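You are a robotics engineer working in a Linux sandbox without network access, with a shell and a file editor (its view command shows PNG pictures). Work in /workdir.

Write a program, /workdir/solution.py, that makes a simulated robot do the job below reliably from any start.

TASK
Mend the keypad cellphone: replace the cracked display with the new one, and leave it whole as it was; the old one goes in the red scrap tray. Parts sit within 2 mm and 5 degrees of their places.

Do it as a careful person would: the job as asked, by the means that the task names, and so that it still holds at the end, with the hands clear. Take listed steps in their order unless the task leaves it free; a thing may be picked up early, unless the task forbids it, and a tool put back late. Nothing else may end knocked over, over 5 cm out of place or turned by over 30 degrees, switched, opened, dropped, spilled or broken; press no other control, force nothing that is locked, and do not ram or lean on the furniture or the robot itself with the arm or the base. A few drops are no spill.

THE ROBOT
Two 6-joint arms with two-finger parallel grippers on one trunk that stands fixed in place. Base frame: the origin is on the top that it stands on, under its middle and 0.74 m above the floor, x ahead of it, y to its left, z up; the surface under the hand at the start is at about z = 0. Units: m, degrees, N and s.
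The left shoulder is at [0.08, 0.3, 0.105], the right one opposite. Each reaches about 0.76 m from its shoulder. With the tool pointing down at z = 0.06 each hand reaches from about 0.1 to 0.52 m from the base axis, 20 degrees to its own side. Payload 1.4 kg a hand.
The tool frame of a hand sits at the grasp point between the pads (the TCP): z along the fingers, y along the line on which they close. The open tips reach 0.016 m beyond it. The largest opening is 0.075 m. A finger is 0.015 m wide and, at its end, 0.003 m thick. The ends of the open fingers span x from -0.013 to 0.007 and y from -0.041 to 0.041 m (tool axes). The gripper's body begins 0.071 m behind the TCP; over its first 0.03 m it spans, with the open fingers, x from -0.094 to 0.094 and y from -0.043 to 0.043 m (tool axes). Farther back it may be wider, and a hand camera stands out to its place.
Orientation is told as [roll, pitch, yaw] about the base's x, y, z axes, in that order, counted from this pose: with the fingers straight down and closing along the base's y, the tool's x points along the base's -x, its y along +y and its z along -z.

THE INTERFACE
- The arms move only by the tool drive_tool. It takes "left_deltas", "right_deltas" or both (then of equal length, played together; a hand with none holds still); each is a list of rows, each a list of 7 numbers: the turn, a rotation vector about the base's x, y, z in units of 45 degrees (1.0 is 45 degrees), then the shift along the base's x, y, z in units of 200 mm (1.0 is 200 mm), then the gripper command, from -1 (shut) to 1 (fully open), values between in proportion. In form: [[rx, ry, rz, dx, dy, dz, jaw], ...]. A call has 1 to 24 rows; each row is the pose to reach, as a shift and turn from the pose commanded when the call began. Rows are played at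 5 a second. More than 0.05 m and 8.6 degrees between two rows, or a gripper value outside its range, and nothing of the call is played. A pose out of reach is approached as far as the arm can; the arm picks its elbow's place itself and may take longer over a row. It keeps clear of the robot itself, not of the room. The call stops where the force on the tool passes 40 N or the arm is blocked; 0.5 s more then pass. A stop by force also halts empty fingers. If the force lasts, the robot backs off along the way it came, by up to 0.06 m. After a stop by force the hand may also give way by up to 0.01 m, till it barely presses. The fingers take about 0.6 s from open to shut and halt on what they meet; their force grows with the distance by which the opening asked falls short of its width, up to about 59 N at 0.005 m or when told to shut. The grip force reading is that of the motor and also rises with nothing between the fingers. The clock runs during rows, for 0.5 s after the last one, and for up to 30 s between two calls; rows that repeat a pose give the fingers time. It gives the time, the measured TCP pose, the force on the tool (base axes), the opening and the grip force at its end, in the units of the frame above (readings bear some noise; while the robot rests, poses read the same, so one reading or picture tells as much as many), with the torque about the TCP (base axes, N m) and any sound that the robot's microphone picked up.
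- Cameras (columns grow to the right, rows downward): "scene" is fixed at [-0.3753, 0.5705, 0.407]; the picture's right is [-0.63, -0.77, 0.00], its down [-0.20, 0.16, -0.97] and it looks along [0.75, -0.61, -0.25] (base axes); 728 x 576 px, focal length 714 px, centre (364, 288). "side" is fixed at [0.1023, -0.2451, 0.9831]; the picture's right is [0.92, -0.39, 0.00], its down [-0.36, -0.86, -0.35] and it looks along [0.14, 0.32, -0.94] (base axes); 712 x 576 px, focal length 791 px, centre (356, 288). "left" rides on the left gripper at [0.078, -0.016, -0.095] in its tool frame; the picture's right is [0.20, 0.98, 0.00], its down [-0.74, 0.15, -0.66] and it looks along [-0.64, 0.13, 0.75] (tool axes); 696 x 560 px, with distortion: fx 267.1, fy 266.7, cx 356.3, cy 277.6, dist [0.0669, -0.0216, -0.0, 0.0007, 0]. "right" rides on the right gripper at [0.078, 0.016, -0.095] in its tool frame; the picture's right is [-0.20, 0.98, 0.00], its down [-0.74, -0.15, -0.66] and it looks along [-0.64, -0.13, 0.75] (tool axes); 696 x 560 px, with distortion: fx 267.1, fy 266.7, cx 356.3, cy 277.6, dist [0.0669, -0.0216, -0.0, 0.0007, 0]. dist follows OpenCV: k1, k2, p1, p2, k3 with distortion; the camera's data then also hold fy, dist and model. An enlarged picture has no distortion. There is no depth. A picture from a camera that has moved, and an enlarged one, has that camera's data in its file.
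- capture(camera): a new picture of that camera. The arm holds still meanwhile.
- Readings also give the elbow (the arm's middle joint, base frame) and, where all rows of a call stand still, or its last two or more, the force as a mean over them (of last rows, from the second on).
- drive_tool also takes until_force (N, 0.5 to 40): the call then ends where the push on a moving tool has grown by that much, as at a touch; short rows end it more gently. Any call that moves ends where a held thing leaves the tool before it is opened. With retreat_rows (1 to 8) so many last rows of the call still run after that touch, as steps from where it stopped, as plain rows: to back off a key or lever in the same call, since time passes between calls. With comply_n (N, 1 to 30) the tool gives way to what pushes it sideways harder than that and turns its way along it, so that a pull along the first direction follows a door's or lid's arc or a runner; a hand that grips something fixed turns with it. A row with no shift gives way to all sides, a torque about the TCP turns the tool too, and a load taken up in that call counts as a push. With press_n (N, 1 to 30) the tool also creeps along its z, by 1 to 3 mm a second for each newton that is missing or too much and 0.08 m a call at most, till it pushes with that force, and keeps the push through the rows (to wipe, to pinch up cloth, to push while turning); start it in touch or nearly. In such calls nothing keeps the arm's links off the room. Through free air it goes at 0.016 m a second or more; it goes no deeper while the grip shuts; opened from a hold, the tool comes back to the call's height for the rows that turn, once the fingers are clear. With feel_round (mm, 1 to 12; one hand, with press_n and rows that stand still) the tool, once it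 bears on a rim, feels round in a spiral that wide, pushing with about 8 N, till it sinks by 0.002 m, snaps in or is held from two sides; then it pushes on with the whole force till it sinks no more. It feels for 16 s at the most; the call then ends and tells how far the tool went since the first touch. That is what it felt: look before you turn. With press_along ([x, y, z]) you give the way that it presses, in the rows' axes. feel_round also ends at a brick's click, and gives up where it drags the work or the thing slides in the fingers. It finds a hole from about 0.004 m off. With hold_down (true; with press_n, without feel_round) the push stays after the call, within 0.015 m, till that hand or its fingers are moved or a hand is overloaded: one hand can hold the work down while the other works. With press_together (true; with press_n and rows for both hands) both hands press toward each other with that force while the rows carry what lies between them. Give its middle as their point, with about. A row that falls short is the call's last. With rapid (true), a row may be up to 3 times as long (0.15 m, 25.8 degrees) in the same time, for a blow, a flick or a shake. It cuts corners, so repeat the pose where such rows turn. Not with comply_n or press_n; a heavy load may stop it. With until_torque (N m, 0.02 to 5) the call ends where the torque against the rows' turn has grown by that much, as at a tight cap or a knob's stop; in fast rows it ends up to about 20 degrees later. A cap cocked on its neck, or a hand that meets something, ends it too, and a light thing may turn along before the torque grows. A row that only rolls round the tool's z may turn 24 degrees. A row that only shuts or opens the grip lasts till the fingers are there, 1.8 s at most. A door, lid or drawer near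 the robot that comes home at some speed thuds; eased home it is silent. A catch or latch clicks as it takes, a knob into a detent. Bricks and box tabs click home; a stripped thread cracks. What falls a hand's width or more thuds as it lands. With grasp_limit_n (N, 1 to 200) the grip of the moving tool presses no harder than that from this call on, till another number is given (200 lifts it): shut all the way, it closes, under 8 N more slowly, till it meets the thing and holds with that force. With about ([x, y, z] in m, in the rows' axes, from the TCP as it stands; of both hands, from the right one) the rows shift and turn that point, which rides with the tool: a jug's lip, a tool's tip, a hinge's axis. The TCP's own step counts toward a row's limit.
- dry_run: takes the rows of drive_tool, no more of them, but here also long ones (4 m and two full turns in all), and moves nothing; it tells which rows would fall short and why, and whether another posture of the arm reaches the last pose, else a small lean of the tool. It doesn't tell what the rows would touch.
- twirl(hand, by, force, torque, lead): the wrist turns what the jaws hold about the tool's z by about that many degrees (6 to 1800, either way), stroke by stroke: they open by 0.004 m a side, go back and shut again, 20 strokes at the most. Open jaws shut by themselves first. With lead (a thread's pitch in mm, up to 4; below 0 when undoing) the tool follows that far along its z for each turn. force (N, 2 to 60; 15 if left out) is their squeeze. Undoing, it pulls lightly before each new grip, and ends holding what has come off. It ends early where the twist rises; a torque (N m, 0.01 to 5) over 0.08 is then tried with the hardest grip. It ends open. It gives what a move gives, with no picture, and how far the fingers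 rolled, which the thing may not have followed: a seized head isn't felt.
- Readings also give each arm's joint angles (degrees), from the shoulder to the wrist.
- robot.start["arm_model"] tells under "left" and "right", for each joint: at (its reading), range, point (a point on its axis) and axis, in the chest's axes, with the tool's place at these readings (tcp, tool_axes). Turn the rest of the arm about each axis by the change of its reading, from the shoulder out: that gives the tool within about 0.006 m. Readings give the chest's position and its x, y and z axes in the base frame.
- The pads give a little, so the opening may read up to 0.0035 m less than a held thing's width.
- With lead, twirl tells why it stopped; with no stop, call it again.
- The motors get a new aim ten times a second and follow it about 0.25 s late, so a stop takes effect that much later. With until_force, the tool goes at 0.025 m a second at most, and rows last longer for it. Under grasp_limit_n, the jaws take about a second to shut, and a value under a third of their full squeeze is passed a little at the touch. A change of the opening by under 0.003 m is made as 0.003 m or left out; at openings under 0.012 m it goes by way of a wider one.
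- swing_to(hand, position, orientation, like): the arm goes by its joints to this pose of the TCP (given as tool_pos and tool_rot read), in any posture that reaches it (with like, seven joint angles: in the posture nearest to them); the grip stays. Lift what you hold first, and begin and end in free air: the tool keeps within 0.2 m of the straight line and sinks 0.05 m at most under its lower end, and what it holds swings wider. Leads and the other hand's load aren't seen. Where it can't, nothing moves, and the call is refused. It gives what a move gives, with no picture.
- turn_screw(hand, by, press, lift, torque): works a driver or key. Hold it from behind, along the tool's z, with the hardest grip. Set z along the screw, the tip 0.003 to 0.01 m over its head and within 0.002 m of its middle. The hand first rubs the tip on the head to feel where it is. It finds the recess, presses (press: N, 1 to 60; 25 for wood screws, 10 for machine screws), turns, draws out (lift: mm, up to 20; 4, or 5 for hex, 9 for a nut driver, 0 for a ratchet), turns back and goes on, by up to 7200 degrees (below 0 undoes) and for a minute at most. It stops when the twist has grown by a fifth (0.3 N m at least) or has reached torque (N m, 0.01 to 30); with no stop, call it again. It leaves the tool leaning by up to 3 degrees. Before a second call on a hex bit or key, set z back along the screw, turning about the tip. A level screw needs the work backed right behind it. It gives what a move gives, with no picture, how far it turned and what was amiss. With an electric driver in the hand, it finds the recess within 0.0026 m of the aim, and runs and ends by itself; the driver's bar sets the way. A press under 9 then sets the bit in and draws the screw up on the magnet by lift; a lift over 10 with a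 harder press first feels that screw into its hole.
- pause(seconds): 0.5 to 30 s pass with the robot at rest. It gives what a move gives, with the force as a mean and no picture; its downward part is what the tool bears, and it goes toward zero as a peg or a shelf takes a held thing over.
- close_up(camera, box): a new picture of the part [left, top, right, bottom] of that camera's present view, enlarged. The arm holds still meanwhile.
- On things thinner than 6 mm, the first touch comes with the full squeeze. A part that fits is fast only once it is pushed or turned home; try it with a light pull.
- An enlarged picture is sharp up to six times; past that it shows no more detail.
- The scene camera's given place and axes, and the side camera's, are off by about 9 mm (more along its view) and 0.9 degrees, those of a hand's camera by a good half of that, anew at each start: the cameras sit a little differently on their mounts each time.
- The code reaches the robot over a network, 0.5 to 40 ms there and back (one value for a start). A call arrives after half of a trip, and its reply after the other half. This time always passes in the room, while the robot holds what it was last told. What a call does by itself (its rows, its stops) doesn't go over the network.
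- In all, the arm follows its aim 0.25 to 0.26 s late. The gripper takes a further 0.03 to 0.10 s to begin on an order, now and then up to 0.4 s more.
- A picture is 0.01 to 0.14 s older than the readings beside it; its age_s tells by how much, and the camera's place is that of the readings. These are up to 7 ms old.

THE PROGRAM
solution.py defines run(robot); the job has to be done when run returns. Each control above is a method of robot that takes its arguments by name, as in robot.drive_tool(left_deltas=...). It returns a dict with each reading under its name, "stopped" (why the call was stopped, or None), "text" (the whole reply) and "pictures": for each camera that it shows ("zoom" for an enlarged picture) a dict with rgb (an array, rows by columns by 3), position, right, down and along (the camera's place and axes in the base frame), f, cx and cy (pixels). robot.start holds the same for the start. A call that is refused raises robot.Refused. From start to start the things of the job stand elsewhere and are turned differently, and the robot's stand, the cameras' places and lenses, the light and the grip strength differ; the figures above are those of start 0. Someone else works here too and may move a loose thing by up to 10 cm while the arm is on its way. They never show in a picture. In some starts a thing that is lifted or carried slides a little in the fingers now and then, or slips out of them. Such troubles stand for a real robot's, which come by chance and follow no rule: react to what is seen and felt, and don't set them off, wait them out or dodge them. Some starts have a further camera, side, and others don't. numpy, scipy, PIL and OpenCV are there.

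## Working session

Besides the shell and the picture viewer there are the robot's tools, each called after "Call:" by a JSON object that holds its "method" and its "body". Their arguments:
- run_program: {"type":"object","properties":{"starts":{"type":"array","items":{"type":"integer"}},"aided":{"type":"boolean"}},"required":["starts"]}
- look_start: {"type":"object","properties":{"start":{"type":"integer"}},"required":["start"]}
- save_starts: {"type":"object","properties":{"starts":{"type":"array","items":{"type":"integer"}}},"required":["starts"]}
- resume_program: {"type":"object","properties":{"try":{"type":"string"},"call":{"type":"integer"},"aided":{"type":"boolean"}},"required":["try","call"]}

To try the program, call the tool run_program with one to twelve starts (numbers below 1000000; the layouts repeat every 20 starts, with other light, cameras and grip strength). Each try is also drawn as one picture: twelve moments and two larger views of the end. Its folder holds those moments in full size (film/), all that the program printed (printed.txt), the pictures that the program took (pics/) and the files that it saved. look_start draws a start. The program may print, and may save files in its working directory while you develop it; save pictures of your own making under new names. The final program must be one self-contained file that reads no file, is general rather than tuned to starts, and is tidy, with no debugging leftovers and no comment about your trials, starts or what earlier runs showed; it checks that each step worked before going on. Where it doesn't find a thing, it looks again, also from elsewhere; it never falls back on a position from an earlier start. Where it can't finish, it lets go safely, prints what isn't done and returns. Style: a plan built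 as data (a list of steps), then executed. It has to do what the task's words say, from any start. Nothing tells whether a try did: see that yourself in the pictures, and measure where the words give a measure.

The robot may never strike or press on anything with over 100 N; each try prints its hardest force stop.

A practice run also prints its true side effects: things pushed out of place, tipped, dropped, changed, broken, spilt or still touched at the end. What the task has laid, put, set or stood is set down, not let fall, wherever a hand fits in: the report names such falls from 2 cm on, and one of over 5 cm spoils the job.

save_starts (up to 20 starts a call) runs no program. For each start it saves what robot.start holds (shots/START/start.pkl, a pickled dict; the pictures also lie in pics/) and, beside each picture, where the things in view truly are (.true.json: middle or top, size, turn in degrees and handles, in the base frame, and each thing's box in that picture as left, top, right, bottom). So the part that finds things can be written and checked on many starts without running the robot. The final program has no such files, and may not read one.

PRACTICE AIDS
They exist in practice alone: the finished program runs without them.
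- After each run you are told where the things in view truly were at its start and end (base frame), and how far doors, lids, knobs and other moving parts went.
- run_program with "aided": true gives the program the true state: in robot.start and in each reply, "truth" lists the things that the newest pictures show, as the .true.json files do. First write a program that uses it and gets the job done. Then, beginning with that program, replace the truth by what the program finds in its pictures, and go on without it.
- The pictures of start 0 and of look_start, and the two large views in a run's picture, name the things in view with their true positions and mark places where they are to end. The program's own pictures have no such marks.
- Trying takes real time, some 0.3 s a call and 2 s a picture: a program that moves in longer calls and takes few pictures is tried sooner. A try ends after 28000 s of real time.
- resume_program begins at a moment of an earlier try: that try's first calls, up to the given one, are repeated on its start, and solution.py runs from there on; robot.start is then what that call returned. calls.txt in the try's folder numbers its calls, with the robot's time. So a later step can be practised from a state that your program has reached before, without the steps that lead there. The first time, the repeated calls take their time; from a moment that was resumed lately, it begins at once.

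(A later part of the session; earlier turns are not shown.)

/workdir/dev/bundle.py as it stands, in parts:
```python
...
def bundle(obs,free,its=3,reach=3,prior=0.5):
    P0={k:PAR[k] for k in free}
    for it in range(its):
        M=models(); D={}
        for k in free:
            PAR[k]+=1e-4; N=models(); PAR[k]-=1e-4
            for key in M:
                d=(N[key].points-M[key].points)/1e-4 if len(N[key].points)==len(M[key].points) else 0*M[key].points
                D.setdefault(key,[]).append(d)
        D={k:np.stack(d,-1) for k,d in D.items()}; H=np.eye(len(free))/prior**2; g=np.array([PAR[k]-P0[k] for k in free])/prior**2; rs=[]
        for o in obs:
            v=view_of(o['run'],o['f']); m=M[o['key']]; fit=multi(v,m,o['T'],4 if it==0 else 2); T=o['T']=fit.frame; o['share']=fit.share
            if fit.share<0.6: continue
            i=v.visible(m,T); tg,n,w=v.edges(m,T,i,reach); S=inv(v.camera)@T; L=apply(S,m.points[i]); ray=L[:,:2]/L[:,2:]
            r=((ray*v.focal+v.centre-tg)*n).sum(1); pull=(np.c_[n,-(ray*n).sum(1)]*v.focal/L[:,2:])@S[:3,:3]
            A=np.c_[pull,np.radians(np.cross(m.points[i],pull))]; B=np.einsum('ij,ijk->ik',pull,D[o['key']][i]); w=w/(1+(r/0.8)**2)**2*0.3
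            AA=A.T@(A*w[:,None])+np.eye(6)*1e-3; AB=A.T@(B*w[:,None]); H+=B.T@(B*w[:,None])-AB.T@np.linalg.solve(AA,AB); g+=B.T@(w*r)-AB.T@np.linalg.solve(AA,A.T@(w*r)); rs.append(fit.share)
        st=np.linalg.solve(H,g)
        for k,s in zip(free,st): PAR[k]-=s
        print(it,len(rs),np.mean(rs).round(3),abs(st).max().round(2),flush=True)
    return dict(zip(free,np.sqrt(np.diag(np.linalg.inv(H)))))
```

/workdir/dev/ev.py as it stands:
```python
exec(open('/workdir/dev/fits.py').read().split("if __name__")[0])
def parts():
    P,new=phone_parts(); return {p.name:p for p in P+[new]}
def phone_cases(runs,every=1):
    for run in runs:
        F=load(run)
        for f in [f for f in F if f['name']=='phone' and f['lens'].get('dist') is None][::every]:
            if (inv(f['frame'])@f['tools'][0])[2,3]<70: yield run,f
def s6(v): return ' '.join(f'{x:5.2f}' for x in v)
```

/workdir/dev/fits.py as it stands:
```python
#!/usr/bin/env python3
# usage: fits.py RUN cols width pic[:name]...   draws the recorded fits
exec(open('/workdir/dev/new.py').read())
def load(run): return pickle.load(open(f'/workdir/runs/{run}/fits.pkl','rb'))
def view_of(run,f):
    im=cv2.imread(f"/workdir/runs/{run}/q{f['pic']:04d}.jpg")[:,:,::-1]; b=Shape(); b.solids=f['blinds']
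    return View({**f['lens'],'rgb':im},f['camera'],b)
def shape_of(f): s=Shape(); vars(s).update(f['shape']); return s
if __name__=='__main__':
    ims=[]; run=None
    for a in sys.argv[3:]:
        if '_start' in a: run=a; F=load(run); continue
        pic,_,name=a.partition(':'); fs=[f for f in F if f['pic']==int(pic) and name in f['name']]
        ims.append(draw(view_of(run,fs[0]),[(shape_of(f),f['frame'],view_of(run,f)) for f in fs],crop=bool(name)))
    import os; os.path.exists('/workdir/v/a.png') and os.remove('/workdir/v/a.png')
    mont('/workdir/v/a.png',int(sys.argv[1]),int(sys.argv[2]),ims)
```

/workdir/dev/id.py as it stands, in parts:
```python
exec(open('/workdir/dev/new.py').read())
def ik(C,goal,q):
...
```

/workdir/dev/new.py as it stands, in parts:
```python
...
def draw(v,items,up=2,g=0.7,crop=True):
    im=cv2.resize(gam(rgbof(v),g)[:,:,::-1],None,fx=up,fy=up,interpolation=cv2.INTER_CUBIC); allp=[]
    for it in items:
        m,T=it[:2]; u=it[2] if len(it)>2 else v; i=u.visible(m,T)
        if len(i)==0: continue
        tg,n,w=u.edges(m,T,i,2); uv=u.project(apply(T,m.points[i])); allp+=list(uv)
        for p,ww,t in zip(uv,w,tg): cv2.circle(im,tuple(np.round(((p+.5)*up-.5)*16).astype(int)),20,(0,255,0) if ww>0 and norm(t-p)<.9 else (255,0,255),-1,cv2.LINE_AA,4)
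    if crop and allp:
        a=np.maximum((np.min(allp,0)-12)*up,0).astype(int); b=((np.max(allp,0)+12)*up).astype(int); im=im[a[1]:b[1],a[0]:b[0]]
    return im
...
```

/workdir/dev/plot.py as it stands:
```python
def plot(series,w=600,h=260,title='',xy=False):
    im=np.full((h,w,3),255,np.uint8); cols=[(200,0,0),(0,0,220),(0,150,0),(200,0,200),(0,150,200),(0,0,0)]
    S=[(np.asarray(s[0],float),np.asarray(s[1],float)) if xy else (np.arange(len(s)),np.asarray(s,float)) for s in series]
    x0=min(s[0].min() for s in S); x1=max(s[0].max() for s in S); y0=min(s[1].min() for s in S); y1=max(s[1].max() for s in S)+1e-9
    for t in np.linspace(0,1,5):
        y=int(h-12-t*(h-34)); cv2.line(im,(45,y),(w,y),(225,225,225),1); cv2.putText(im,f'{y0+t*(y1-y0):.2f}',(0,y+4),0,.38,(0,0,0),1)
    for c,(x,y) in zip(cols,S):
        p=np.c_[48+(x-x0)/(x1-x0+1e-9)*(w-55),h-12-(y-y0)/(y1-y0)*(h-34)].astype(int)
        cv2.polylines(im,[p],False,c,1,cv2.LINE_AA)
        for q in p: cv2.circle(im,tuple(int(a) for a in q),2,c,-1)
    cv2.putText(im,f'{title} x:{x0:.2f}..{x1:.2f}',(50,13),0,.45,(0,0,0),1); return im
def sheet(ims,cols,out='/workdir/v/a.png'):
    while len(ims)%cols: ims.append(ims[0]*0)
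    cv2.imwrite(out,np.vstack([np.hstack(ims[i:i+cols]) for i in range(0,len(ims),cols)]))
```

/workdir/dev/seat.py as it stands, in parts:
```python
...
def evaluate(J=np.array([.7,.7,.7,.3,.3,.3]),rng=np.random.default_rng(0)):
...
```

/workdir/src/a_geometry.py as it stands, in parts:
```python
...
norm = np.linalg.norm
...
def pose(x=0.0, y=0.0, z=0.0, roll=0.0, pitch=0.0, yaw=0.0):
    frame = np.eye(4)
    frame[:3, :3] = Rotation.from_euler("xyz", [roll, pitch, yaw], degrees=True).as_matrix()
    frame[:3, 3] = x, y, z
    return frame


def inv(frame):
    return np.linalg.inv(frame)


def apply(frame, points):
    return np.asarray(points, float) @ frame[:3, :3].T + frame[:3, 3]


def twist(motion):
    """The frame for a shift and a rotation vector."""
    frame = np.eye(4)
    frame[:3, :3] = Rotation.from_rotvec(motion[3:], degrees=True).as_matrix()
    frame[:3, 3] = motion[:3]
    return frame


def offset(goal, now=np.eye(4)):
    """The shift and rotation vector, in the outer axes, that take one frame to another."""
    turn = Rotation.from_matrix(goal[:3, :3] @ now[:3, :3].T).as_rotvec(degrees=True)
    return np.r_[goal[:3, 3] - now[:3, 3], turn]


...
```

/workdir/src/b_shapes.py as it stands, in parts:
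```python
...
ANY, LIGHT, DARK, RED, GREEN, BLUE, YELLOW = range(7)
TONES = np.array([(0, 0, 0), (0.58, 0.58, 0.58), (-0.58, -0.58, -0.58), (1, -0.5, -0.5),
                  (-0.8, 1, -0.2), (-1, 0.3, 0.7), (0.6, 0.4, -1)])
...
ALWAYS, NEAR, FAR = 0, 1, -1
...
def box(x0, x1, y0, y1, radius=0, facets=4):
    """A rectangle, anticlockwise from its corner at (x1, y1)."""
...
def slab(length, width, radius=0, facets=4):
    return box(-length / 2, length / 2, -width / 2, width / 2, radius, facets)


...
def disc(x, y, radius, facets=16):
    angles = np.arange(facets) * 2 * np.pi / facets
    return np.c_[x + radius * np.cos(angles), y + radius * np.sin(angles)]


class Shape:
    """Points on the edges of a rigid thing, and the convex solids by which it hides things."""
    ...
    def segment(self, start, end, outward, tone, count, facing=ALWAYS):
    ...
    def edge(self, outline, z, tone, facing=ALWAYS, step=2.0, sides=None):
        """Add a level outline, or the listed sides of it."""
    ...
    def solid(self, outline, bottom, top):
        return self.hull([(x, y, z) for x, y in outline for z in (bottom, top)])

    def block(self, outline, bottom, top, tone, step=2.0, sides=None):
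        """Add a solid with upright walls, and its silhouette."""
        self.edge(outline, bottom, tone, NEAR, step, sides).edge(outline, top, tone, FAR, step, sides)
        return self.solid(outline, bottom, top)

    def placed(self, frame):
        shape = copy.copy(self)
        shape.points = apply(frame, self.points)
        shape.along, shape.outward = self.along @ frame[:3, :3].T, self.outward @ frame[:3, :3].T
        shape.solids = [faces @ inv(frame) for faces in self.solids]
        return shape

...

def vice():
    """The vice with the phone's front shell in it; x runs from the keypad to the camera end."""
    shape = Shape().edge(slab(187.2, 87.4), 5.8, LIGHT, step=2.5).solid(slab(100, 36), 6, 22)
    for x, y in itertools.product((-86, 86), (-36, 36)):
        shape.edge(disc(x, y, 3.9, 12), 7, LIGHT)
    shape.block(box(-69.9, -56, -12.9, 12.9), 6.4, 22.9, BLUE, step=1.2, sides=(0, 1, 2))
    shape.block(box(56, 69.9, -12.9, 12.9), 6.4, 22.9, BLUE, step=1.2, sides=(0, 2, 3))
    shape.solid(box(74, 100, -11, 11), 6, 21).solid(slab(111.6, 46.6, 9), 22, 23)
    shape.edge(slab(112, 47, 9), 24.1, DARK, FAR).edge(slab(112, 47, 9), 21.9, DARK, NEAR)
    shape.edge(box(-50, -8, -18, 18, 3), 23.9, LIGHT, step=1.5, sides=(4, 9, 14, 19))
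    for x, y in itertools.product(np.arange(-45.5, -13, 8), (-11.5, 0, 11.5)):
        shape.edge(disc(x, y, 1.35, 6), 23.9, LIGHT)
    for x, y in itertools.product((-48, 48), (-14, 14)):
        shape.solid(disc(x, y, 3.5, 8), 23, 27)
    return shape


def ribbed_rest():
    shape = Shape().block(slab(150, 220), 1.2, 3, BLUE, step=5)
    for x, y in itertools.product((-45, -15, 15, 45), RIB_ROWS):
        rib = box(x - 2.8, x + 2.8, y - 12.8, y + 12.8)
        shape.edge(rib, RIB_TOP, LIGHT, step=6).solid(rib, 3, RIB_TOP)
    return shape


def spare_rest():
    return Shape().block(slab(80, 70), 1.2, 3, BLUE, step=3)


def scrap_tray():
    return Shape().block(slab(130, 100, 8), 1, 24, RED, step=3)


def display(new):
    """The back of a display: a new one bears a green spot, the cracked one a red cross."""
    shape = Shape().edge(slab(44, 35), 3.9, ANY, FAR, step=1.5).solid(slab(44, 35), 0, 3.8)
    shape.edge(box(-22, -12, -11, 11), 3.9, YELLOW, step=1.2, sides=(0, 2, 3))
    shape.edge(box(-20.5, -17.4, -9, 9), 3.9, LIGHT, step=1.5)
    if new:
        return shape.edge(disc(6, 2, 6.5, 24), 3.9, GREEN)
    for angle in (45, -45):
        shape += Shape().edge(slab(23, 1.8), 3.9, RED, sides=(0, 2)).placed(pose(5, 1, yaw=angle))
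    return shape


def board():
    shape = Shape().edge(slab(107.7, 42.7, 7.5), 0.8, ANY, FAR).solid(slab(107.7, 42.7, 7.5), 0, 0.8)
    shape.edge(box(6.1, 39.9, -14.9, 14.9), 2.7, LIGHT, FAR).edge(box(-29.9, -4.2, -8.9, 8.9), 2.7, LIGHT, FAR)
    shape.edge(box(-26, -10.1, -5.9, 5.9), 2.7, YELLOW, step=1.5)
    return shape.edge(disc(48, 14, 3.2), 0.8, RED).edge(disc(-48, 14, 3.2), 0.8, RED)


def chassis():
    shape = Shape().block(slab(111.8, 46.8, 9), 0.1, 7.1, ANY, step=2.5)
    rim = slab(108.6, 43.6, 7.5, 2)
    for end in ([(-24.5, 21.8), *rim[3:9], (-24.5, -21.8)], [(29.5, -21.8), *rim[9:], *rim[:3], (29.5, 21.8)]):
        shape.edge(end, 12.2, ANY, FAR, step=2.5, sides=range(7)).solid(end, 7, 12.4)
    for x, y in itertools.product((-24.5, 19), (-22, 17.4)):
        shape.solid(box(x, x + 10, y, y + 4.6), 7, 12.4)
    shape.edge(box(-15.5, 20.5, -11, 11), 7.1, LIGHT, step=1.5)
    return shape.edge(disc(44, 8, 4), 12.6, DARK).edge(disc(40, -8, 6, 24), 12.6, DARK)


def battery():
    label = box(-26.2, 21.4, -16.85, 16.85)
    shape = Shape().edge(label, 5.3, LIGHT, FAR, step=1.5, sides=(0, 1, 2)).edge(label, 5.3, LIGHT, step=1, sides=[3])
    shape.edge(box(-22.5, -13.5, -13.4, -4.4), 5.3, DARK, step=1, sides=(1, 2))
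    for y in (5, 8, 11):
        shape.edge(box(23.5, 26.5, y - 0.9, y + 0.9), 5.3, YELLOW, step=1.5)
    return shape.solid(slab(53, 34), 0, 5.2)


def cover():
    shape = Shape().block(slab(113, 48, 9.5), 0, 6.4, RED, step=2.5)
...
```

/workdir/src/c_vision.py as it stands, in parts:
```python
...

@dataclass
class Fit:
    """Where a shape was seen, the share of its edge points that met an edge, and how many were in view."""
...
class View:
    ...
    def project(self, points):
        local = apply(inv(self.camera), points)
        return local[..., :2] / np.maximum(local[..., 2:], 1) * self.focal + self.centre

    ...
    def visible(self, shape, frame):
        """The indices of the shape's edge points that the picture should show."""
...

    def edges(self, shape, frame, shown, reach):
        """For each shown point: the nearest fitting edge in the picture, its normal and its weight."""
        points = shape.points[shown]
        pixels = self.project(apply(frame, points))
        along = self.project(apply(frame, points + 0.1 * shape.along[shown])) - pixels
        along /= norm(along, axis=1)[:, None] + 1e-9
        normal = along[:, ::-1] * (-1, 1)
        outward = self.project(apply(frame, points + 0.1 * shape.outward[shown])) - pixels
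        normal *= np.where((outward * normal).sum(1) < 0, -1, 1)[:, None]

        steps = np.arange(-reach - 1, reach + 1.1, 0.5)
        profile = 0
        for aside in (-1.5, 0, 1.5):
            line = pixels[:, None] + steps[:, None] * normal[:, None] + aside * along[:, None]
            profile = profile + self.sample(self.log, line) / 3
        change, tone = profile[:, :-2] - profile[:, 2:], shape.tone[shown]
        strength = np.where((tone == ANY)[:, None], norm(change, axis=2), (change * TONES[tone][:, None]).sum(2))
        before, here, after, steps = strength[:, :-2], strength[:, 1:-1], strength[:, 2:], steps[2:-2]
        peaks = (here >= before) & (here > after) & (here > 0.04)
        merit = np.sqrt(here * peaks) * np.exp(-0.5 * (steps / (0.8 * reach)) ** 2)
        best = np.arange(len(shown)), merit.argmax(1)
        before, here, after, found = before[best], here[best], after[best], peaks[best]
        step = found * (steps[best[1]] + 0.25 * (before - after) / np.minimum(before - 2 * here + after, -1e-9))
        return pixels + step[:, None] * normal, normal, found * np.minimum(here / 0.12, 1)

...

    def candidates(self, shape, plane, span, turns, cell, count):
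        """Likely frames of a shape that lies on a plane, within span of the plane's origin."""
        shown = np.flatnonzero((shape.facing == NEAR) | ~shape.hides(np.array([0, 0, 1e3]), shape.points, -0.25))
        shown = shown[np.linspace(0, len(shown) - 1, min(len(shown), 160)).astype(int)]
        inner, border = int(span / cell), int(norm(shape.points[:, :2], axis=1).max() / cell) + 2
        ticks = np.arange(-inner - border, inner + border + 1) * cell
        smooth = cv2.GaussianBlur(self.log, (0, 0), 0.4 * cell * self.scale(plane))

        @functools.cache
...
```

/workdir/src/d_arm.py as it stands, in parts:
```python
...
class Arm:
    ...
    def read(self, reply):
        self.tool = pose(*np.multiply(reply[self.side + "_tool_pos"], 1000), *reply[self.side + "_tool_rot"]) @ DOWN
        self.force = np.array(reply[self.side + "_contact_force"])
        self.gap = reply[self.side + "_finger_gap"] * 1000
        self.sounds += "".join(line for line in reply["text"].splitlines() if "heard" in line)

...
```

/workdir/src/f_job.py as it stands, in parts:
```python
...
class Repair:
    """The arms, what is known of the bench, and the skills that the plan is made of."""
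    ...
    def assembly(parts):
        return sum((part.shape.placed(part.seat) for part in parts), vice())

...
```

```bash
cd /workdir; cp -r src /workdir/dev/src_v1; python3 - <<'EOF'
s=open('src/c_vision.py').read()
a=s.index('    def edges('); b=s.index('    def candidates(')
s=s[:a]+'''    def edges(self, shape, frame, shown, reach, count=4):
        """For each shown point: its normal in the picture, and the distances and weights of the edges along it."""
        points = shape.points[shown]
        pixels = self.project(apply(frame, points))
        along = self.project(apply(frame, points + 0.1 * shape.along[shown])) - pixels
        along /= norm(along, axis=1)[:, None] + 1e-9
        normal = along[:, ::-1] * (-1, 1)
        outward = self.project(apply(frame, points + 0.1 * shape.outward[shown])) - pixels
        normal *= np.where((outward * normal).sum(1) < 0, -1, 1)[:, None]

        steps = np.arange(-reach - 1, reach + 1.1, 0.5)
        line = pixels[:, None] + steps[:, None] * normal[:, None]
        profile = sum(self.sample(self.log, line + aside * along[:, None]) for aside in (-1.5, 0, 1.5)) / 3
        change, tone = profile[:, :-2] - profile[:, 2:], shape.tone[shown]
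        strength = np.where((tone == ANY)[:, None], norm(change, axis=2), (change * TONES[tone][:, None]).sum(2))
        before, here, after = strength[:, :-2], strength[:, 1:-1], strength[:, 2:]
        peaks = here * ((here >= before) & (here > after) & (here > 0.04))
        places = steps[2:-2] + (peaks > 0) * 0.25 * (before - after) / np.minimum(before - 2 * here + after, -1e-9)
        best = np.arange(len(shown))[:, None], np.argsort(-peaks)[:, :count]
        return normal, places[best], np.minimum(peaks[best] / 0.12, 1)

    @staticmethod
    def sample(image, pixels):
        return cv2.remap(image, pixels.astype(np.float32), None, cv2.INTER_LINEAR, borderMode=cv2.BORDER_REPLICATE)

    def track(self, shape, guess, spread, within=4.0):
        """Refine a frame that is right to within so many millimetres, from many starts at once.

        The spread tells how far the shape is expected to be shifted along and turned about its axes.
        """
        middle = pose(*shape.points.mean(0))
        frame, stiffness, scale = guess @ middle, 1 / np.square(spread), self.scale(guess @ middle)
        for reach, starts in zip(np.geomspace(max(1.4 * within * scale, 4), 2, 4), (40, 20, 10, 1)):
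            shown = self.visible(shape, frame @ inv(middle))
            if len(shown) < 8:
                return Fit(guess, 0, len(shown))
            normal, places, weight = self.edges(shape, frame @ inv(middle), shown, round(reach))
            arms, seen = shape.points[shown] - middle[:3, 3], inv(self.camera) @ frame
            local = apply(seen, arms)
            sideways = (local[:, :2] * normal).sum(1) / local[:, 2]
            pull = (np.c_[normal, -sideways] * self.focal / local[:, 2:]) @ seen[:3, :3]
            slope = np.c_[pull, np.radians(np.cross(arms, pull))]
            squares = (slope[:, :, None] * slope[:, None]).reshape(-1, 36)
            drift = offset(inv(guess @ middle) @ frame)
            motions = SCATTER[:starts] * np.divide(spread, spread[0]) * reach / scale / 3
            for width in np.geomspace(reach / 3, max(0.5, reach / 10), 7):
                miss = (motions @ slope.T)[..., None] - places
                match = 1 / (1 + (miss / width) ** 2)
                trust = weight * (match / width) ** 2
                motions = motions - np.linalg.solve(
                    (trust.sum(2) @ squares).reshape(-1, 6, 6) + np.diag(stiffness),
                    ((trust * miss).sum(2) @ slope + stiffness * (drift + motions))[..., None])[..., 0]
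            best = np.argmax((weight * match).max(2).sum(1) - (drift + motions) ** 2 @ stiffness)
            frame = frame @ twist(motions[best])
        met = (weight > 0) & (abs(miss[best]) < max(0.8, 0.25 * scale))
        return Fit(frame @ inv(middle), met.any(1).mean(), len(shown))

'''+s[b:]
s=s.replace('''@dataclass
class Fit:''','''SCATTER = np.r_[np.zeros((1, 6)), np.random.default_rng(0).normal(size=(39, 6))]


@dataclass
class Fit:''')
open('src/c_vision.py','w').write(s)
s=open('dev/new.py').read()
s=s.replace("tg,n,w=u.edges(m,T,i,2); uv=u.project(apply(T,m.points[i]));","uv=u.project(apply(T,m.points[i])); tg,n,w=edges1(u,m,T,i,2);")
s+='''
def edges1(v,m,T,i,reach):
    n,p,w=v.edges(m,T,i,reach); k=np.arange(len(i)),(w*np.exp(-.5*(p/(.8*reach))**2)).argmax(1)
    return v.project(apply(T,m.points[i]))+p[k][:,None]*n,n,w[k]
'''
open('dev/new.py','w').write(s)
s=open('dev/bundle.py').read().replace("v.edges(m,T,i,reach)","edges1(v,m,T,i,reach)"); open('dev/bundle.py','w').write(s)
EOF
cat > /tmp/a.py <<'EOF'
exec(open('/workdir/dev/bundle.py').read())
evaluate(np.array([1.5,1.5,1.5,.6,.6,.6]))
EOF
export OMP_NUM_THREADS=1 OPENBLAS_NUM_THREADS=1; time python3 /tmp/a.py
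```

```text
back cover       n 46 mean  0.03  0.00 -0.05 -0.02  0.05  0.01  0.87  0.87  0.00  0.00 | between  0.03  0.07  0.21  0.16  0.03  0.03 | within  0.01  0.02  0.03  0.05  0.04  0.01
battery          n 48 mean  0.16  0.09 -0.25  0.10 -0.19  0.19  0.86  0.87  0.04  0.00 | between  0.11  0.08  0.12  0.10  0.14  0.08 | within  0.06  0.02  0.10  0.06  0.06  0.05
chassis          n 44 mean  0.03 -0.09 -0.06 -0.03  0.12 -0.05  0.93  0.84  0.00  0.00 | between  0.02  0.04  0.13  0.08  0.06  0.01 | within  0.01  0.02  0.03  0.05  0.03  0.02
board            n 62 mean -0.01 -0.04  0.01  0.19 -0.03 -0.04  0.97  0.87  0.00  0.00 | between  0.07  0.04  0.01  0.17  0.02  0.02 | within  0.02  0.01  0.03  0.06  0.04  0.01
cracked display  n 56 mean  0.16  0.06 -0.26 -0.02 -0.15 -0.05  0.99  0.91  0.04  0.00 | between  0.13  0.09  0.18  0.08  0.21  0.04 | within  0.15  0.11  0.21  0.09  0.13  0.04
real	1m12.805s
user	1m12.228s
sys	0m0.532s
```

```bash
cd /workdir; python3 - <<'EOF'
s=open('src/b_shapes.py').read()
a=s.index('def vice():'); b=s.index('def ribbed_rest')
s=s[:a]+'''def vice():
    """The vice with the phone's front shell in it; x runs from the keypad to the camera end."""
    shape = Shape().edge(box(-93.4, 93.8, -44.1, 43.6), 4.8, LIGHT, step=2.5)
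    for x, y in itertools.product((-86, 86), (-36, 36)):
        shape.edge(disc(x, y, 3.85, 12), 7, LIGHT)
    jaw, rim = box(-70, -56, -13.1, 12.75), slab(112.1, 47.1, 9)
    shape.edge(jaw, 23.1, BLUE, step=1.2).edge(jaw, 6.8, DARK, NEAR, step=1, sides=[1])
    shape.edge(box(56, 69.5, -12.9, 12.6), 23.1, BLUE, FAR, sides=(0, 2, 3))
    shape.edge(rim, 23.65, DARK, FAR).edge(rim, 22, DARK, NEAR)
    shape.edge(box(-50, -8, -18, 18, 3), 23.9, LIGHT, step=1.5, sides=(4, 9, 14, 19))
    for x, y in itertools.product(np.arange(-45.5, -13, 8), (-11.5, 0, 11.5)):
        shape.edge(disc(x, y, 1.35, 6), 23.9, LIGHT)
    for x, y in itertools.product((-48, 48), (-14, 14)):
        shape.solid(disc(x, y, 3.5, 8), 23, 27)
    shape.solid(box(-70, -55, -13, 13), 6, 22.9).solid(box(55, 70, -13, 13), 6, 22.9)
    return shape.solid(slab(100, 36), 6, 22).solid(box(74, 100, -11, 11), 6, 21).solid(slab(111.6, 46.6, 9), 22, 23)


'''+s[b:]
a=s.index('def display(new)')
s=s[:a]+'''def display(new):
    """The back of a display: a new one bears a green spot, the cracked one a red cross."""
    shape = Shape().edge(box(-21.9, 22.1, -17.6, 17.6), 3.8, ANY, FAR, step=1.5).solid(slab(44, 35), 0, 3.7)
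    shape.edge(box(-22, -12, -11, 11), 3.8, YELLOW, step=1.2, sides=(0, 2, 3))
    shape.edge(box(-20.5, -17.4, -9.1, 9.1), 3.8, LIGHT, step=1.5)
    if new:
        return shape.edge(disc(6.1, 2.05, 6.5, 24), 3.8, GREEN)
    for angle in (45, -45):
        shape += Shape().edge(slab(23, 1.5), 3.8, RED, sides=(0, 2)).placed(pose(5.15, 1, yaw=angle))
    return shape


def board():
    shape = Shape().edge(slab(107.1, 42.05, 7.5), 1, ANY).solid(slab(107, 42, 7.5), 0, 0.9)
    for shield in (box(5.95, 40.05, -15.05, 15.05), box(-30.1, -4.1, -9.05, 8.95)):
        shape.edge(shield, 2.75, LIGHT, step=1.5)
    shape.edge(box(-25.9, -10.2, -5.9, 5.85), 2.75, YELLOW, step=1.5)
    return shape.edge(disc(48, 14, 3.05), 1, LIGHT).edge(disc(-48, 14, 3.05), 1, LIGHT)


def chassis():
    body, rim = box(-56.1, 56.1, -23.35, 23.5, 9), box(-54.5, 54.3, -21.8, 21.8, 7.5, 2)
    shape = Shape().block(body, 0.25, 6.95, ANY, step=2.5).edge(body, 6.95, LIGHT, NEAR, step=2.5)
    for end in ([(-24.7, 21.8), *rim[3:9], (-24.7, -21.8)], [(29.2, -21.8), *rim[9:], *rim[:3], (29.2, 21.8)]):
        shape.edge(end, 12.1, ANY, FAR, step=2.5, sides=range(7)).edge(end, 12.1, LIGHT, NEAR, sides=range(7))
        shape.edge(end, 12.1, LIGHT, sides=[7]).solid(end, 7, 12.1)
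    for x, y in itertools.product((-24.5, 19), (-22, 17.4)):
        shape.solid(box(x, x + 10, y, y + 4.6), 7, 12.1)
    shape.edge(box(-15.6, 20.5, -11, 11.1), 7.1, LIGHT, step=1.5)
    return shape.edge(disc(43.9, 8, 3.9), 12.7, DARK).edge(disc(39.9, -7.95, 5.9, 24), 12.7, DARK)


def battery():
    label = box(-26.1, 21.4, -16.9, 16.85)
    shape = Shape().edge(label, 5.5, LIGHT, FAR, step=1.5, sides=(0, 1, 2)).edge(label, 5.5, LIGHT, step=1, sides=[3])
    shape.edge(box(-22.5, -13.5, -13.4, -4.4), 5.5, DARK, step=1, sides=(1, 2))
    for y in (5, 8, 11):
        shape.edge(box(23.65, 26.55, y - 0.9, y + 0.9), 5.5, YELLOW, step=1.5)
    return shape.solid(slab(53, 34), 0, 5.2)


def cover():
    body = slab(113.2, 47.7, 9.5)
    shape = Shape().edge(body, 6, RED, FAR, step=2.5).edge(body, 0, RED, NEAR, step=2.5, sides=(4, 14))
    shape.edge(box(-55.4, 55.5, -22.8, 23.2, 8.5), 6.95, LIGHT, NEAR, step=2.5).solid(body, 0, 6.2)
    for x in 34.6 + 2.2 * np.arange(5):
        shape.segment((x, -12, 7.35), (x, -4, 7.35), (-1, 0, 0), DARK, 3)
    return shape.edge(disc(43.6, 7.95, 4.8), 7.35, BLUE).edge(disc(43.6, 7.95, 3.5), 7.35, DARK)


'''
open('src/b_shapes.py','w').write(s)
EOF
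cat > dev/redo.py <<'EOF'
# re-run every recorded fit with the present models; list the ones that come out worst
exec(open('/workdir/dev/ev.py').read())
def shape_now(f):
    Q=parts(); n=f['name']
    if n=='phone': return Repair.assembly([Q[k] for k in f['inside']])
    if n in Q: return Q[n].shape
    return {'ribbed rest':ribbed_rest(),'scrap tray':scrap_tray(),"spare part's rest":spare_rest()+Q['new display'].shape.placed(pose(z=12))}.get(n)
if __name__=='__main__':
  for run in sys.argv[1:]:
    S={}
    for f in load(run):
        m=shape_now(f)
        if m is None: continue
        t=time.process_time(); fit=getattr(view_of(run,f),f['kind'])(m,f['guess'],*f['args'],**f['kw']); t=time.process_time()-t
        if f['lens'].get('dist') is None:
            S.setdefault(f['name'],[]).append(fit.share)
            if fit.share<0.74: print(run[4:],f['pic'],f['kind'],f['name'],f"{f['share']:.2f}->{fit.share:.2f}/{fit.count}",s6(six(inv(f['guess'])@fit.frame)),f'{t:.1f}s')
    print({k:(len(v),np.percentile(v,[10,50]).round(2).tolist()) for k,v in S.items()})
EOF
export OMP_NUM_THREADS=1 OPENBLAS_NUM_THREADS=1; (python3 dev/redo.py 013_start0 013_start6 > /tmp/1 &  python3 dev/redo.py 013_start11 013_start13 > /tmp/2; wait); cat /tmp/1 /tmp/2
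```

```text
start0 111 search ribbed rest 0.72->0.72/202  3.62 -0.06 -6.96  0.78 -1.10  0.22 0.4s
start0 113 track ribbed rest 0.61->0.60/179 -1.22  0.95 -0.63 -0.09 -0.15  0.06 0.1s
start0 362 search phone 0.71->0.73/543  1.53  1.16 -0.40  0.53 -1.78 -0.04 0.7s
start0 364 track phone 0.62->0.73/542 -0.90  0.98 -0.20  0.75 -0.23  0.09 0.1s
start0 366 track phone 0.61->0.57/526 -0.32  0.23  1.04 -1.92  0.08 -0.01 0.1s
start0 372 track phone 0.68->0.74/495 -0.16  0.15 -0.36  0.55  0.93  0.03 0.1s
start0 379 track phone 0.62->0.74/534  0.16  0.44  1.14  0.56  0.79  0.15 0.1s
{'phone': (113, [0.83, 0.93]), 'back cover': (54, [0.85, 0.9]), 'ribbed rest': (6, [0.66, 0.78]), 'battery': (19, [0.87, 0.9]), 'chassis': (14, [0.88, 0.94]), 'board': (22, [0.97, 0.98]), 'cracked display': (11, [0.97, 0.99]), 'scrap tray': (2, [0.95, 0.97]), 'new display': (31, [0.98, 1.0])}
start6 138 search ribbed rest 0.73->0.73/205 -0.89 -4.00 -9.39  0.17 -1.25 -179.59 0.4s
start6 140 track ribbed rest 0.60->0.60/184 -1.07  2.96 -0.20 -0.15  0.01 -0.07 0.0s
start6 186 search cracked display 0.47->0.73/139 -41.69 -27.86 -0.63 -1.03  5.91  1.33 0.2s
start6 197 search cracked display 0.65->0.66/158 -27.11 -30.63 -2.62 -2.53  6.33  1.08 0.2s
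start6 216 search cracked display 0.73->0.71/155 -1.57  0.89  0.95  3.77  0.36 -0.68 0.2s
start6 219 search cracked display 0.65->0.65/156 -0.69 -0.05 -0.04  0.22 -1.84 -0.13 0.1s
start6 221 search cracked display 0.71->0.70/155 -0.20  0.08 -0.52  0.30  1.69  0.06 0.1s
start6 233 search new display 0.42->0.42/161 14.64  8.22 -0.13  2.11 -2.12 90.41 0.2s
{'phone': (40, [0.88, 0.91]), 'back cover': (4, [0.95, 0.97]), 'ribbed rest': (6, [0.67, 0.8]), 'battery': (4, [0.91, 0.93]), 'chassis': (2, [0.93, 0.93]), 'board': (4, [0.97, 0.98]), 'cracked display': (17, [0.69, 0.76]), 'scrap tray': (2, [0.95, 0.96]), 'new display': (15, [0.86, 0.99])}
start11 139 search ribbed rest 0.72->0.72/184 -0.93  0.12  4.51  0.22  0.03 -0.07 0.4s
start11 141 track ribbed rest 0.64->0.65/163 -1.41  0.46 -0.03  0.07  0.12 -0.01 0.0s
{'phone': (118, [0.88, 0.94]), 'back cover': (4, [0.91, 0.95]), 'ribbed rest': (6, [0.68, 0.78]), 'battery': (4, [0.91, 0.93]), 'chassis': (45, [0.91, 0.93]), 'board': (31, [0.98, 0.98]), 'cracked display': (13, [0.97, 0.99]), 'scrap tray': (2, [0.95, 0.96]), 'new display': (38, [0.98, 0.99])}
start13 40 search back cover 0.84->0.73/131 -2.32 -0.50  2.23 -0.19  0.52 -0.34 0.2s
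{'phone': (124, [0.84, 0.9]), 'back cover': (25, [0.83, 0.86]), 'ribbed rest': (4, [0.78, 0.87]), 'battery': (21, [0.85, 0.9]), 'chassis': (22, [0.88, 0.91]), 'board': (28, [0.95, 0.97]), 'cracked display': (11, [0.99, 1.0]), 'scrap tray': (2, [0.95, 0.96]), 'new display': (27, [0.88, 0.92])}
```

```bash
cd /workdir; python3 dev/fits.py 3 600 013_start6 171 186 197 216 233 140; sed -n '/== discard/,/== put_in/p' runs/013_start6/log.txt | grep -v "^ *[0-9]* *l " | cut -c1-190 | sed -n '12,50p'
```

```text
 160   search q160 cracked display 1.00/156 moved [-0.57 0.32 0.30 -0.30 0.35 -0.17] at [353.14 130.25 52.46 2.60 -3.09 -91.08] 0.2s
 160 -- free_spot left right t=209.6
 160 -- lay left t=209.6
 164 -- release left t=219.9
 167   search q167 cracked display 0.99/191 moved [1.05 0.51 1.16 0.72 -0.71 -0.01] at [318.18 9.67 3.48 1.81 -4.20 -90.81] 0.2s
 167 -- pick_up cracked display right t=222.7
 167 -- close_in right cracked display  t=222.7
 170    r 23x[10.85 357.66 -39.40 -3.82 -0.70 37.96]  T [318.50 12.30 80.90 -1.80 3.60 89.50] F [-2.1, -4.8, -1.4] gap 49.0  
 171   search q171 cracked display 0.41/191 moved [-40.02 0.59 0.02 3.06 -4.40 0.22] at [319.34 49.57 0.59 4.87 -8.60 -90.73] 0.2s
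 171 !! Lost('the cracked display is not where it was')
 171 truth new display [227.0, 94.0, 14.0] -116.0 0; grey chassis [248.0, 214.0, 6.0] -90.0 0; red back cover [353.0, 386.0, 10.0] 91.0 0; cracked display [325.0, 27.0, 2.0] -90.0 0; red scr
 171 == recover  t=234.5
 171 -- find cracked display t=234.5
 172    r 9x[-85.63 -105.00 49.10 3.26 2.40 20.62]  T [234.30 -93.70 129.20 -0.40 0.80 109.00] F [1.4, 3.7, 0.8] gap 49.0  
 173   search q173 cracked display 0.55/150 moved [118.46 -138.50 4.67 8.52 -9.62 155.92] at [326.68 63.40 4.67 8.52 -9.62 -95.08] 0.3s
 174    r 8x[70.02 -91.48 0.80 0.75 0.50 -23.81]  T [302.80 -187.50 130.80 -0.30 0.10 85.70] F [-3.2, -1.6, -2.2] gap 49.0  
 175   search q175 cracked display 0.30/136 moved [196.73 -73.46 1.25 2.70 -0.83 165.18] at [390.80 3.17 1.25 2.70 -0.83 -109.12] 0.3s
 176    r 10x[3.40 -156.01 -10.80 0.21 0.24 -35.70]  T [306.30 -342.80 120.20 0.40 0.20 50.80] F [1.9, -0.2, 1.2] gap 49.0  
 178   search q178 cracked display 0.49/185 moved [38.03 127.82 -12.83 2.91 0.61 -35.74] at [455.25 365.41 -3.99 6.96 -0.81 -90.49] 0.3s
 180   search q180 cracked display 0.68/162 moved [100.26 -85.37 10.39 -0.05 -1.16 -32.26] at [227.23 79.23 13.80 3.92 -2.80 -117.24] 0.3s
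 182   search q182 cracked display 0.77/191 moved [8.23 9.25 14.98 0.61 0.53 -2.33] at [218.59 70.46 16.83 3.25 -2.85 -117.43] 0.4s
 182 truth new display [227.0, 94.0, 14.0] -116.0 0; white battery [277.0, 387.0, 15.0] 89.0 0; grey chassis [248.0, 214.0, 6.0] -90.0 0; red back cover [353.0, 386.0, 10.0] 91.0 0; cracked 
 182 == discard cracked display t=249.3
 182 -- obtain cracked display right t=249.3
 182 -- pick_up cracked display right t=249.3
 182 -- close_in right cracked display  t=249.3
 184    r 24x[-80.91 408.47 -39.52 -4.19 -1.48 11.67]  T [225.90 70.20 81.30 -2.40 1.30 62.50] F [-1.9, -7.4, -2.0] gap 49.0  
 185    r 4x[-7.28 6.03 -0.68 -0.03 -0.11 0.20]  T [220.30 81.30 80.00 -2.50 0.30 62.30] F [-2.2, -6.9, -1.9] gap 49.0  
 186   search q186 cracked display 0.47/158 moved [-36.93 -27.73 -0.60 2.43 -4.17 -178.77] at [210.99 115.84 12.82 -0.75 -1.24 64.04] 0.2s
 186 !! Lost('the cracked display is not where it was')
 186 truth new display [227.0, 94.0, 14.0] -116.0 0; white battery [277.0, 387.0, 15.0] 89.0 0; grey chassis [248.0, 214.0, 6.0] -90.0 0; red back cover [353.0, 386.0, 10.0] 91.0 0; cracked 
 186 == recover  t=260.1
 186 -- find cracked display t=260.1
 187    r 13x[40.88 -201.33 50.00 0.66 2.48 39.52]  T [258.80 -127.20 128.90 -0.70 2.40 101.20] F [2.0, 3.1, 1.5] gap 49.0  
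 188   search q188 cracked display 0.33/160 moved [141.09 -180.64 -1.31 -1.69 -6.18 -104.84] at [408.59 46.28 -1.31 -1.69 -6.18 -3.64] 0.4s
 189    r 13x[47.40 -216.31 -8.90 2.58 0.08 -51.21]  T [305.70 -345.10 119.80 0.10 0.10 51.10] F [-1.7, 0.9, -1.3] gap 49.0  
 191   search q191 cracked display 0.42/185 moved [29.37 90.58 30.56 -2.65 0.56 -35.87] at [419.31 353.92 37.14 1.41 -0.84 -90.32] 0.4s
 193   search q193 cracked display 0.76/191 moved [91.63 -85.61 14.32 -0.38 -0.11 -33.01] at [228.11 82.86 17.37 3.57 -1.79 -117.41] 0.3s
 193 truth new display [227.0, 94.0, 14.0] -116.0 0; long green board [426.0, 385.0, 13.0] 91.0 0; grey chassis [248.0, 214.0, 6.0] -90.0 0; red back cover [353.0, 386.0, 10.0] 91.0 0; crack
```

View /workdir/v/a.png

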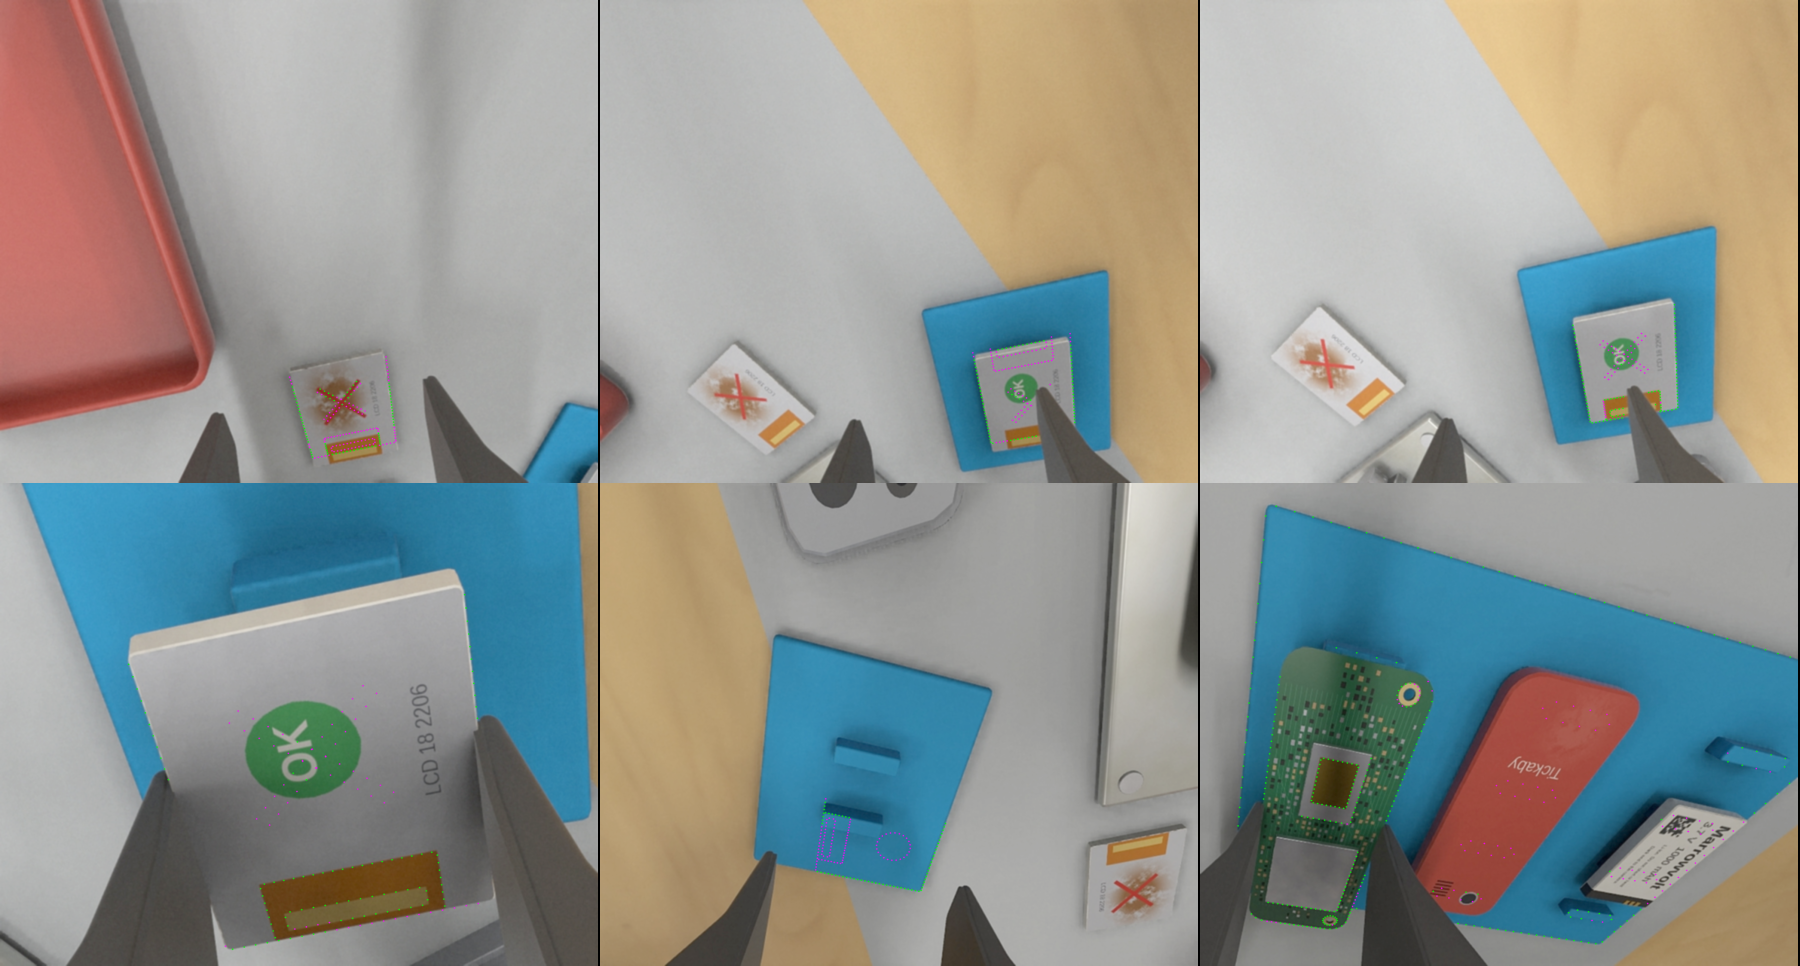

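```bash
cd /workdir; awk '$1>=118 && $1<=146' runs/013_start0/log.txt | grep -v truth | cut -c1-150 | sed -n '8,22p;36,48p'; echo; awk '$1>=103 && $1<=109' runs/013_start13/log.txt | grep -v truth | cut -c1-150; echo;  awk '$1>=258 && $1<=263' runs/013_start13/log.txt | grep -v truth | cut -c1-170
```

```text
 121    l 15x[-42.97 -65.23 -0.03 -0.01 -0.58 -51.28]  T [303.00 86.90 81.50 0.80 -1.30 -89.00] F [2.6, -2.5, 1.1] gap 50.0  
 122   search q122 phone 0.89/680 moved [1.30 0.44 0.43 -0.16 0.01 -0.09] at [305.02 99.67 3.41 0.86 -1.49 -89.88] 0.7s
 123    l 5x[1.06 -3.52 -12.05 -0.19 -0.06 -0.88]  T [304.30 83.40 71.80 1.10 -1.60 -89.80] F [0.4, 0.0, 0.9] gap 50.0  
 124   track q124 phone 0.88/657 moved [-0.37 -0.51 -0.94 -0.12 0.05 -0.03] at [304.52 100.01 2.46 0.75 -1.44 -89.91] 0.0s
 125    l 5x[-0.42 -0.12 -18.31 0.16 0.35 -0.12]  T [303.70 83.20 53.10 0.90 -1.50 -89.80] F [-0.7, 1.0, 0.7] gap 50.0  
 126   track q126 phone 0.89/647 moved [-0.18 -0.23 0.06 0.26 -0.04 0.12] at [304.28 100.19 2.52 1.00 -1.48 -89.79] 0.0s
 127    l 3x[-0.13 0.14 -5.54 0.02 -0.10 0.02]  T [303.70 82.90 47.80 0.90 -1.50 -89.80] F [-0.2, 0.2, 1.0] gap 50.0  
 128   track q128 phone 0.89/646 moved [-0.13 -0.34 -0.26 0.03 0.07 0.02] at [303.95 100.31 2.25 1.03 -1.41 -89.77] 0.1s
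 129    l 3x[-0.42 0.41 -4.53 0.09 -0.13 0.04]  T [303.60 83.40 43.00 0.90 -1.50 -89.90] F [0.4, 1.1, 2.2] gap 50.0  
 130   track q130 phone 0.89/643 moved [-0.37 0.05 0.09 0.07 -0.06 -0.05] at [303.99 100.68 2.33 1.11 -1.47 -89.82] 0.0s
 130 -- grasp left cracked display t=177.7
 131    l 3x[0.00 0.00 0.00 0.00 0.00 0.00] {'grasp_limit_n': 20} T [303.30 82.90 42.50 0.90 -1.40 -90.00] F [-3.2, 3.0, 1.3] gap 47.0  
 131 !! Lost('the cracked display was not between the fingers')
 131 == recover  t=179.5
 132    l 3x[0.00 0.00 0.00 0.00 0.00 0.00]  T [303.10 82.40 42.40 0.90 -1.30 -90.10] F [-1.7, 2.8, 0.0] gap 57.0  
 141   track q141 phone 0.88/634 moved [0.02 -0.81 0.16 0.27 0.18 -0.15] at [304.72 101.04 2.42 1.05 -1.42 -89.63] 0.0s
 142    l 3x[-0.99 -0.65 -6.06 0.08 -0.15 -0.43]  T [304.40 84.40 47.20 0.90 -1.60 -89.30] F [-0.4, 0.5, 1.8] gap 49.6  
 143   track q143 phone 0.88/631 moved [0.40 -0.45 -0.07 0.03 -0.05 -0.15] at [304.28 100.64 2.35 1.08 -1.47 -89.78] 0.0s
 144    l 3x[-0.82 -0.72 -3.81 0.13 -0.17 -0.48]  T [302.40 83.20 43.40 0.90 -1.40 -89.70] F [-0.6, -0.7, 0.7] gap 49.6  
 145   track q145 phone 0.89/639 moved [0.45 -0.37 0.22 0.08 0.08 -0.08] at [303.91 100.20 2.58 1.16 -1.40 -89.86] 0.0s
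 145 -- grasp left cracked display t=192.3
 146    l 3x[0.00 0.00 0.00 0.00 0.00 0.00] {'grasp_limit_n': 20} T [303.60 83.10 42.90 1.30 -1.50 -89.80] F [5.0, -2.5, 6.8] gap 45.5  
 146 !! Lost('the cracked display was not between the fingers')
 146 == recover  t=198.3

 103    l 3x[-1.00 -0.38 -5.91 -0.11 0.25 -0.04]  T [252.70 104.80 46.10 -0.40 -2.20 -88.90] F [-1.8, 0.5, 0.7] gap 57.1  
 104   track q104 phone 0.81/575 moved [-0.16 -0.60 0.22 -0.01 0.03 -0.06] at [251.21 102.74 0.45 -0.66 -2.27 -88.89] 0.0s
 105    l 3x[-1.04 -0.41 -4.18 -0.08 0.26 -0.00]  T [252.30 104.90 42.20 -0.60 -2.30 -89.00] F [0.8, -0.3, 1.6] gap 57.1  
 106   track q106 phone 0.79/572 moved [0.04 -0.13 -0.34 -0.09 -0.18 0.03] at [251.08 102.68 0.11 -0.75 -2.45 -88.86] 0.0s
 107    l 3x[-0.71 -0.43 -0.63 -0.16 0.14 0.13]  T [252.30 104.90 41.50 -0.70 -2.30 -88.90] F [-0.7, 1.0, 1.4] gap 57.1  
 108   track q108 phone 0.81/572 moved [-0.05 0.40 0.20 0.09 0.04 0.11] at [251.48 102.75 0.30 -0.66 -2.41 -88.76] 0.0s
 108 -- grasp left board t=140.8
 109    l 3x[0.00 0.00 0.00 0.00 0.00 0.00] {'grasp_limit_n': 20} T [251.80 105.20 39.70 -0.90 -2.20 -88.80] F [1.6, -1.8, 0.4] gap 47.0  
 109 !! Lost('the board was not between the fingers')
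 109 == recover  t=142.8

 258   search q258 new display 0.88/120 moved [-0.07 -0.01 0.09 0.13 0.07 -0.04] at [250.50 84.91 23.99 -0.34 -1.89 -89.37] 0.1s
 258   track q258 phone 0.89/434 moved [-0.11 -0.17 -0.31 0.07 0.11 -0.05] at [249.55 102.21 -0.23 -0.58 -1.99 -89.16] 0.0s
 258 MISS [0.14 0.45 0.61 0.24 0.10 -0.20] [ 2.2 -0.3 10.3]
 258 -- release left t=321.3
 259    l 3x[0.00 0.00 0.00 0.00 0.00 0.00]  T [250.00 86.30 40.80 1.00 -1.70 -89.00] F [0.3, -0.1, 1.1] gap 38.5  
 260    l 5x[0.10 0.59 17.99 0.00 0.00 0.00]  T [249.80 86.10 43.40 0.80 -1.80 -89.00] F [-5.1, 10.8, -32.5] gap 38.5  
 261   track q261 new display 0.88/138 moved [0.11 -0.05 2.10 0.29 -0.88 -0.05] at [250.46 84.87 26.10 -0.05 -2.77 -89.41] 0.0s
 261   track q261 phone 0.87/439 moved [0.06 -0.07 3.06 0.11 -0.13 0.05] at [249.51 102.25 2.83 -0.48 -2.12 -89.11] 0.0s
 261 SEATED new display [0.25 0.48 -0.39 0.42 -0.64 -0.30]
 261 == put_in board t=329.9
 261 -- obtain board left t=329.9
 261 -- pick_up board left t=329.9
 261 -- close_in left board  t=329.9
 262    l 5x[0.00 0.00 36.60 -0.00 0.00 -0.00]  T [249.00 88.30 45.10 0.60 -1.10 -89.10] F [0.0, -0.4, 0.9] gap 53.5 stopped in row 2 (left hand): the force on the tool p
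 262 !! Trouble('the left arm was stopped: stopped in row 2 (left hand): the force on the tool passed its limit at 54 N (the readings are from after the stop); the comman
 262 == recover  t=330.9
 263    l 3x[0.00 0.00 0.00 0.00 0.00 0.00]  T [249.80 87.70 44.60 0.70 -1.40 -89.00] F [1.3, -1.8, 1.1] gap 63.6  ['stops so far: 1, the hardest at 54 N']
```

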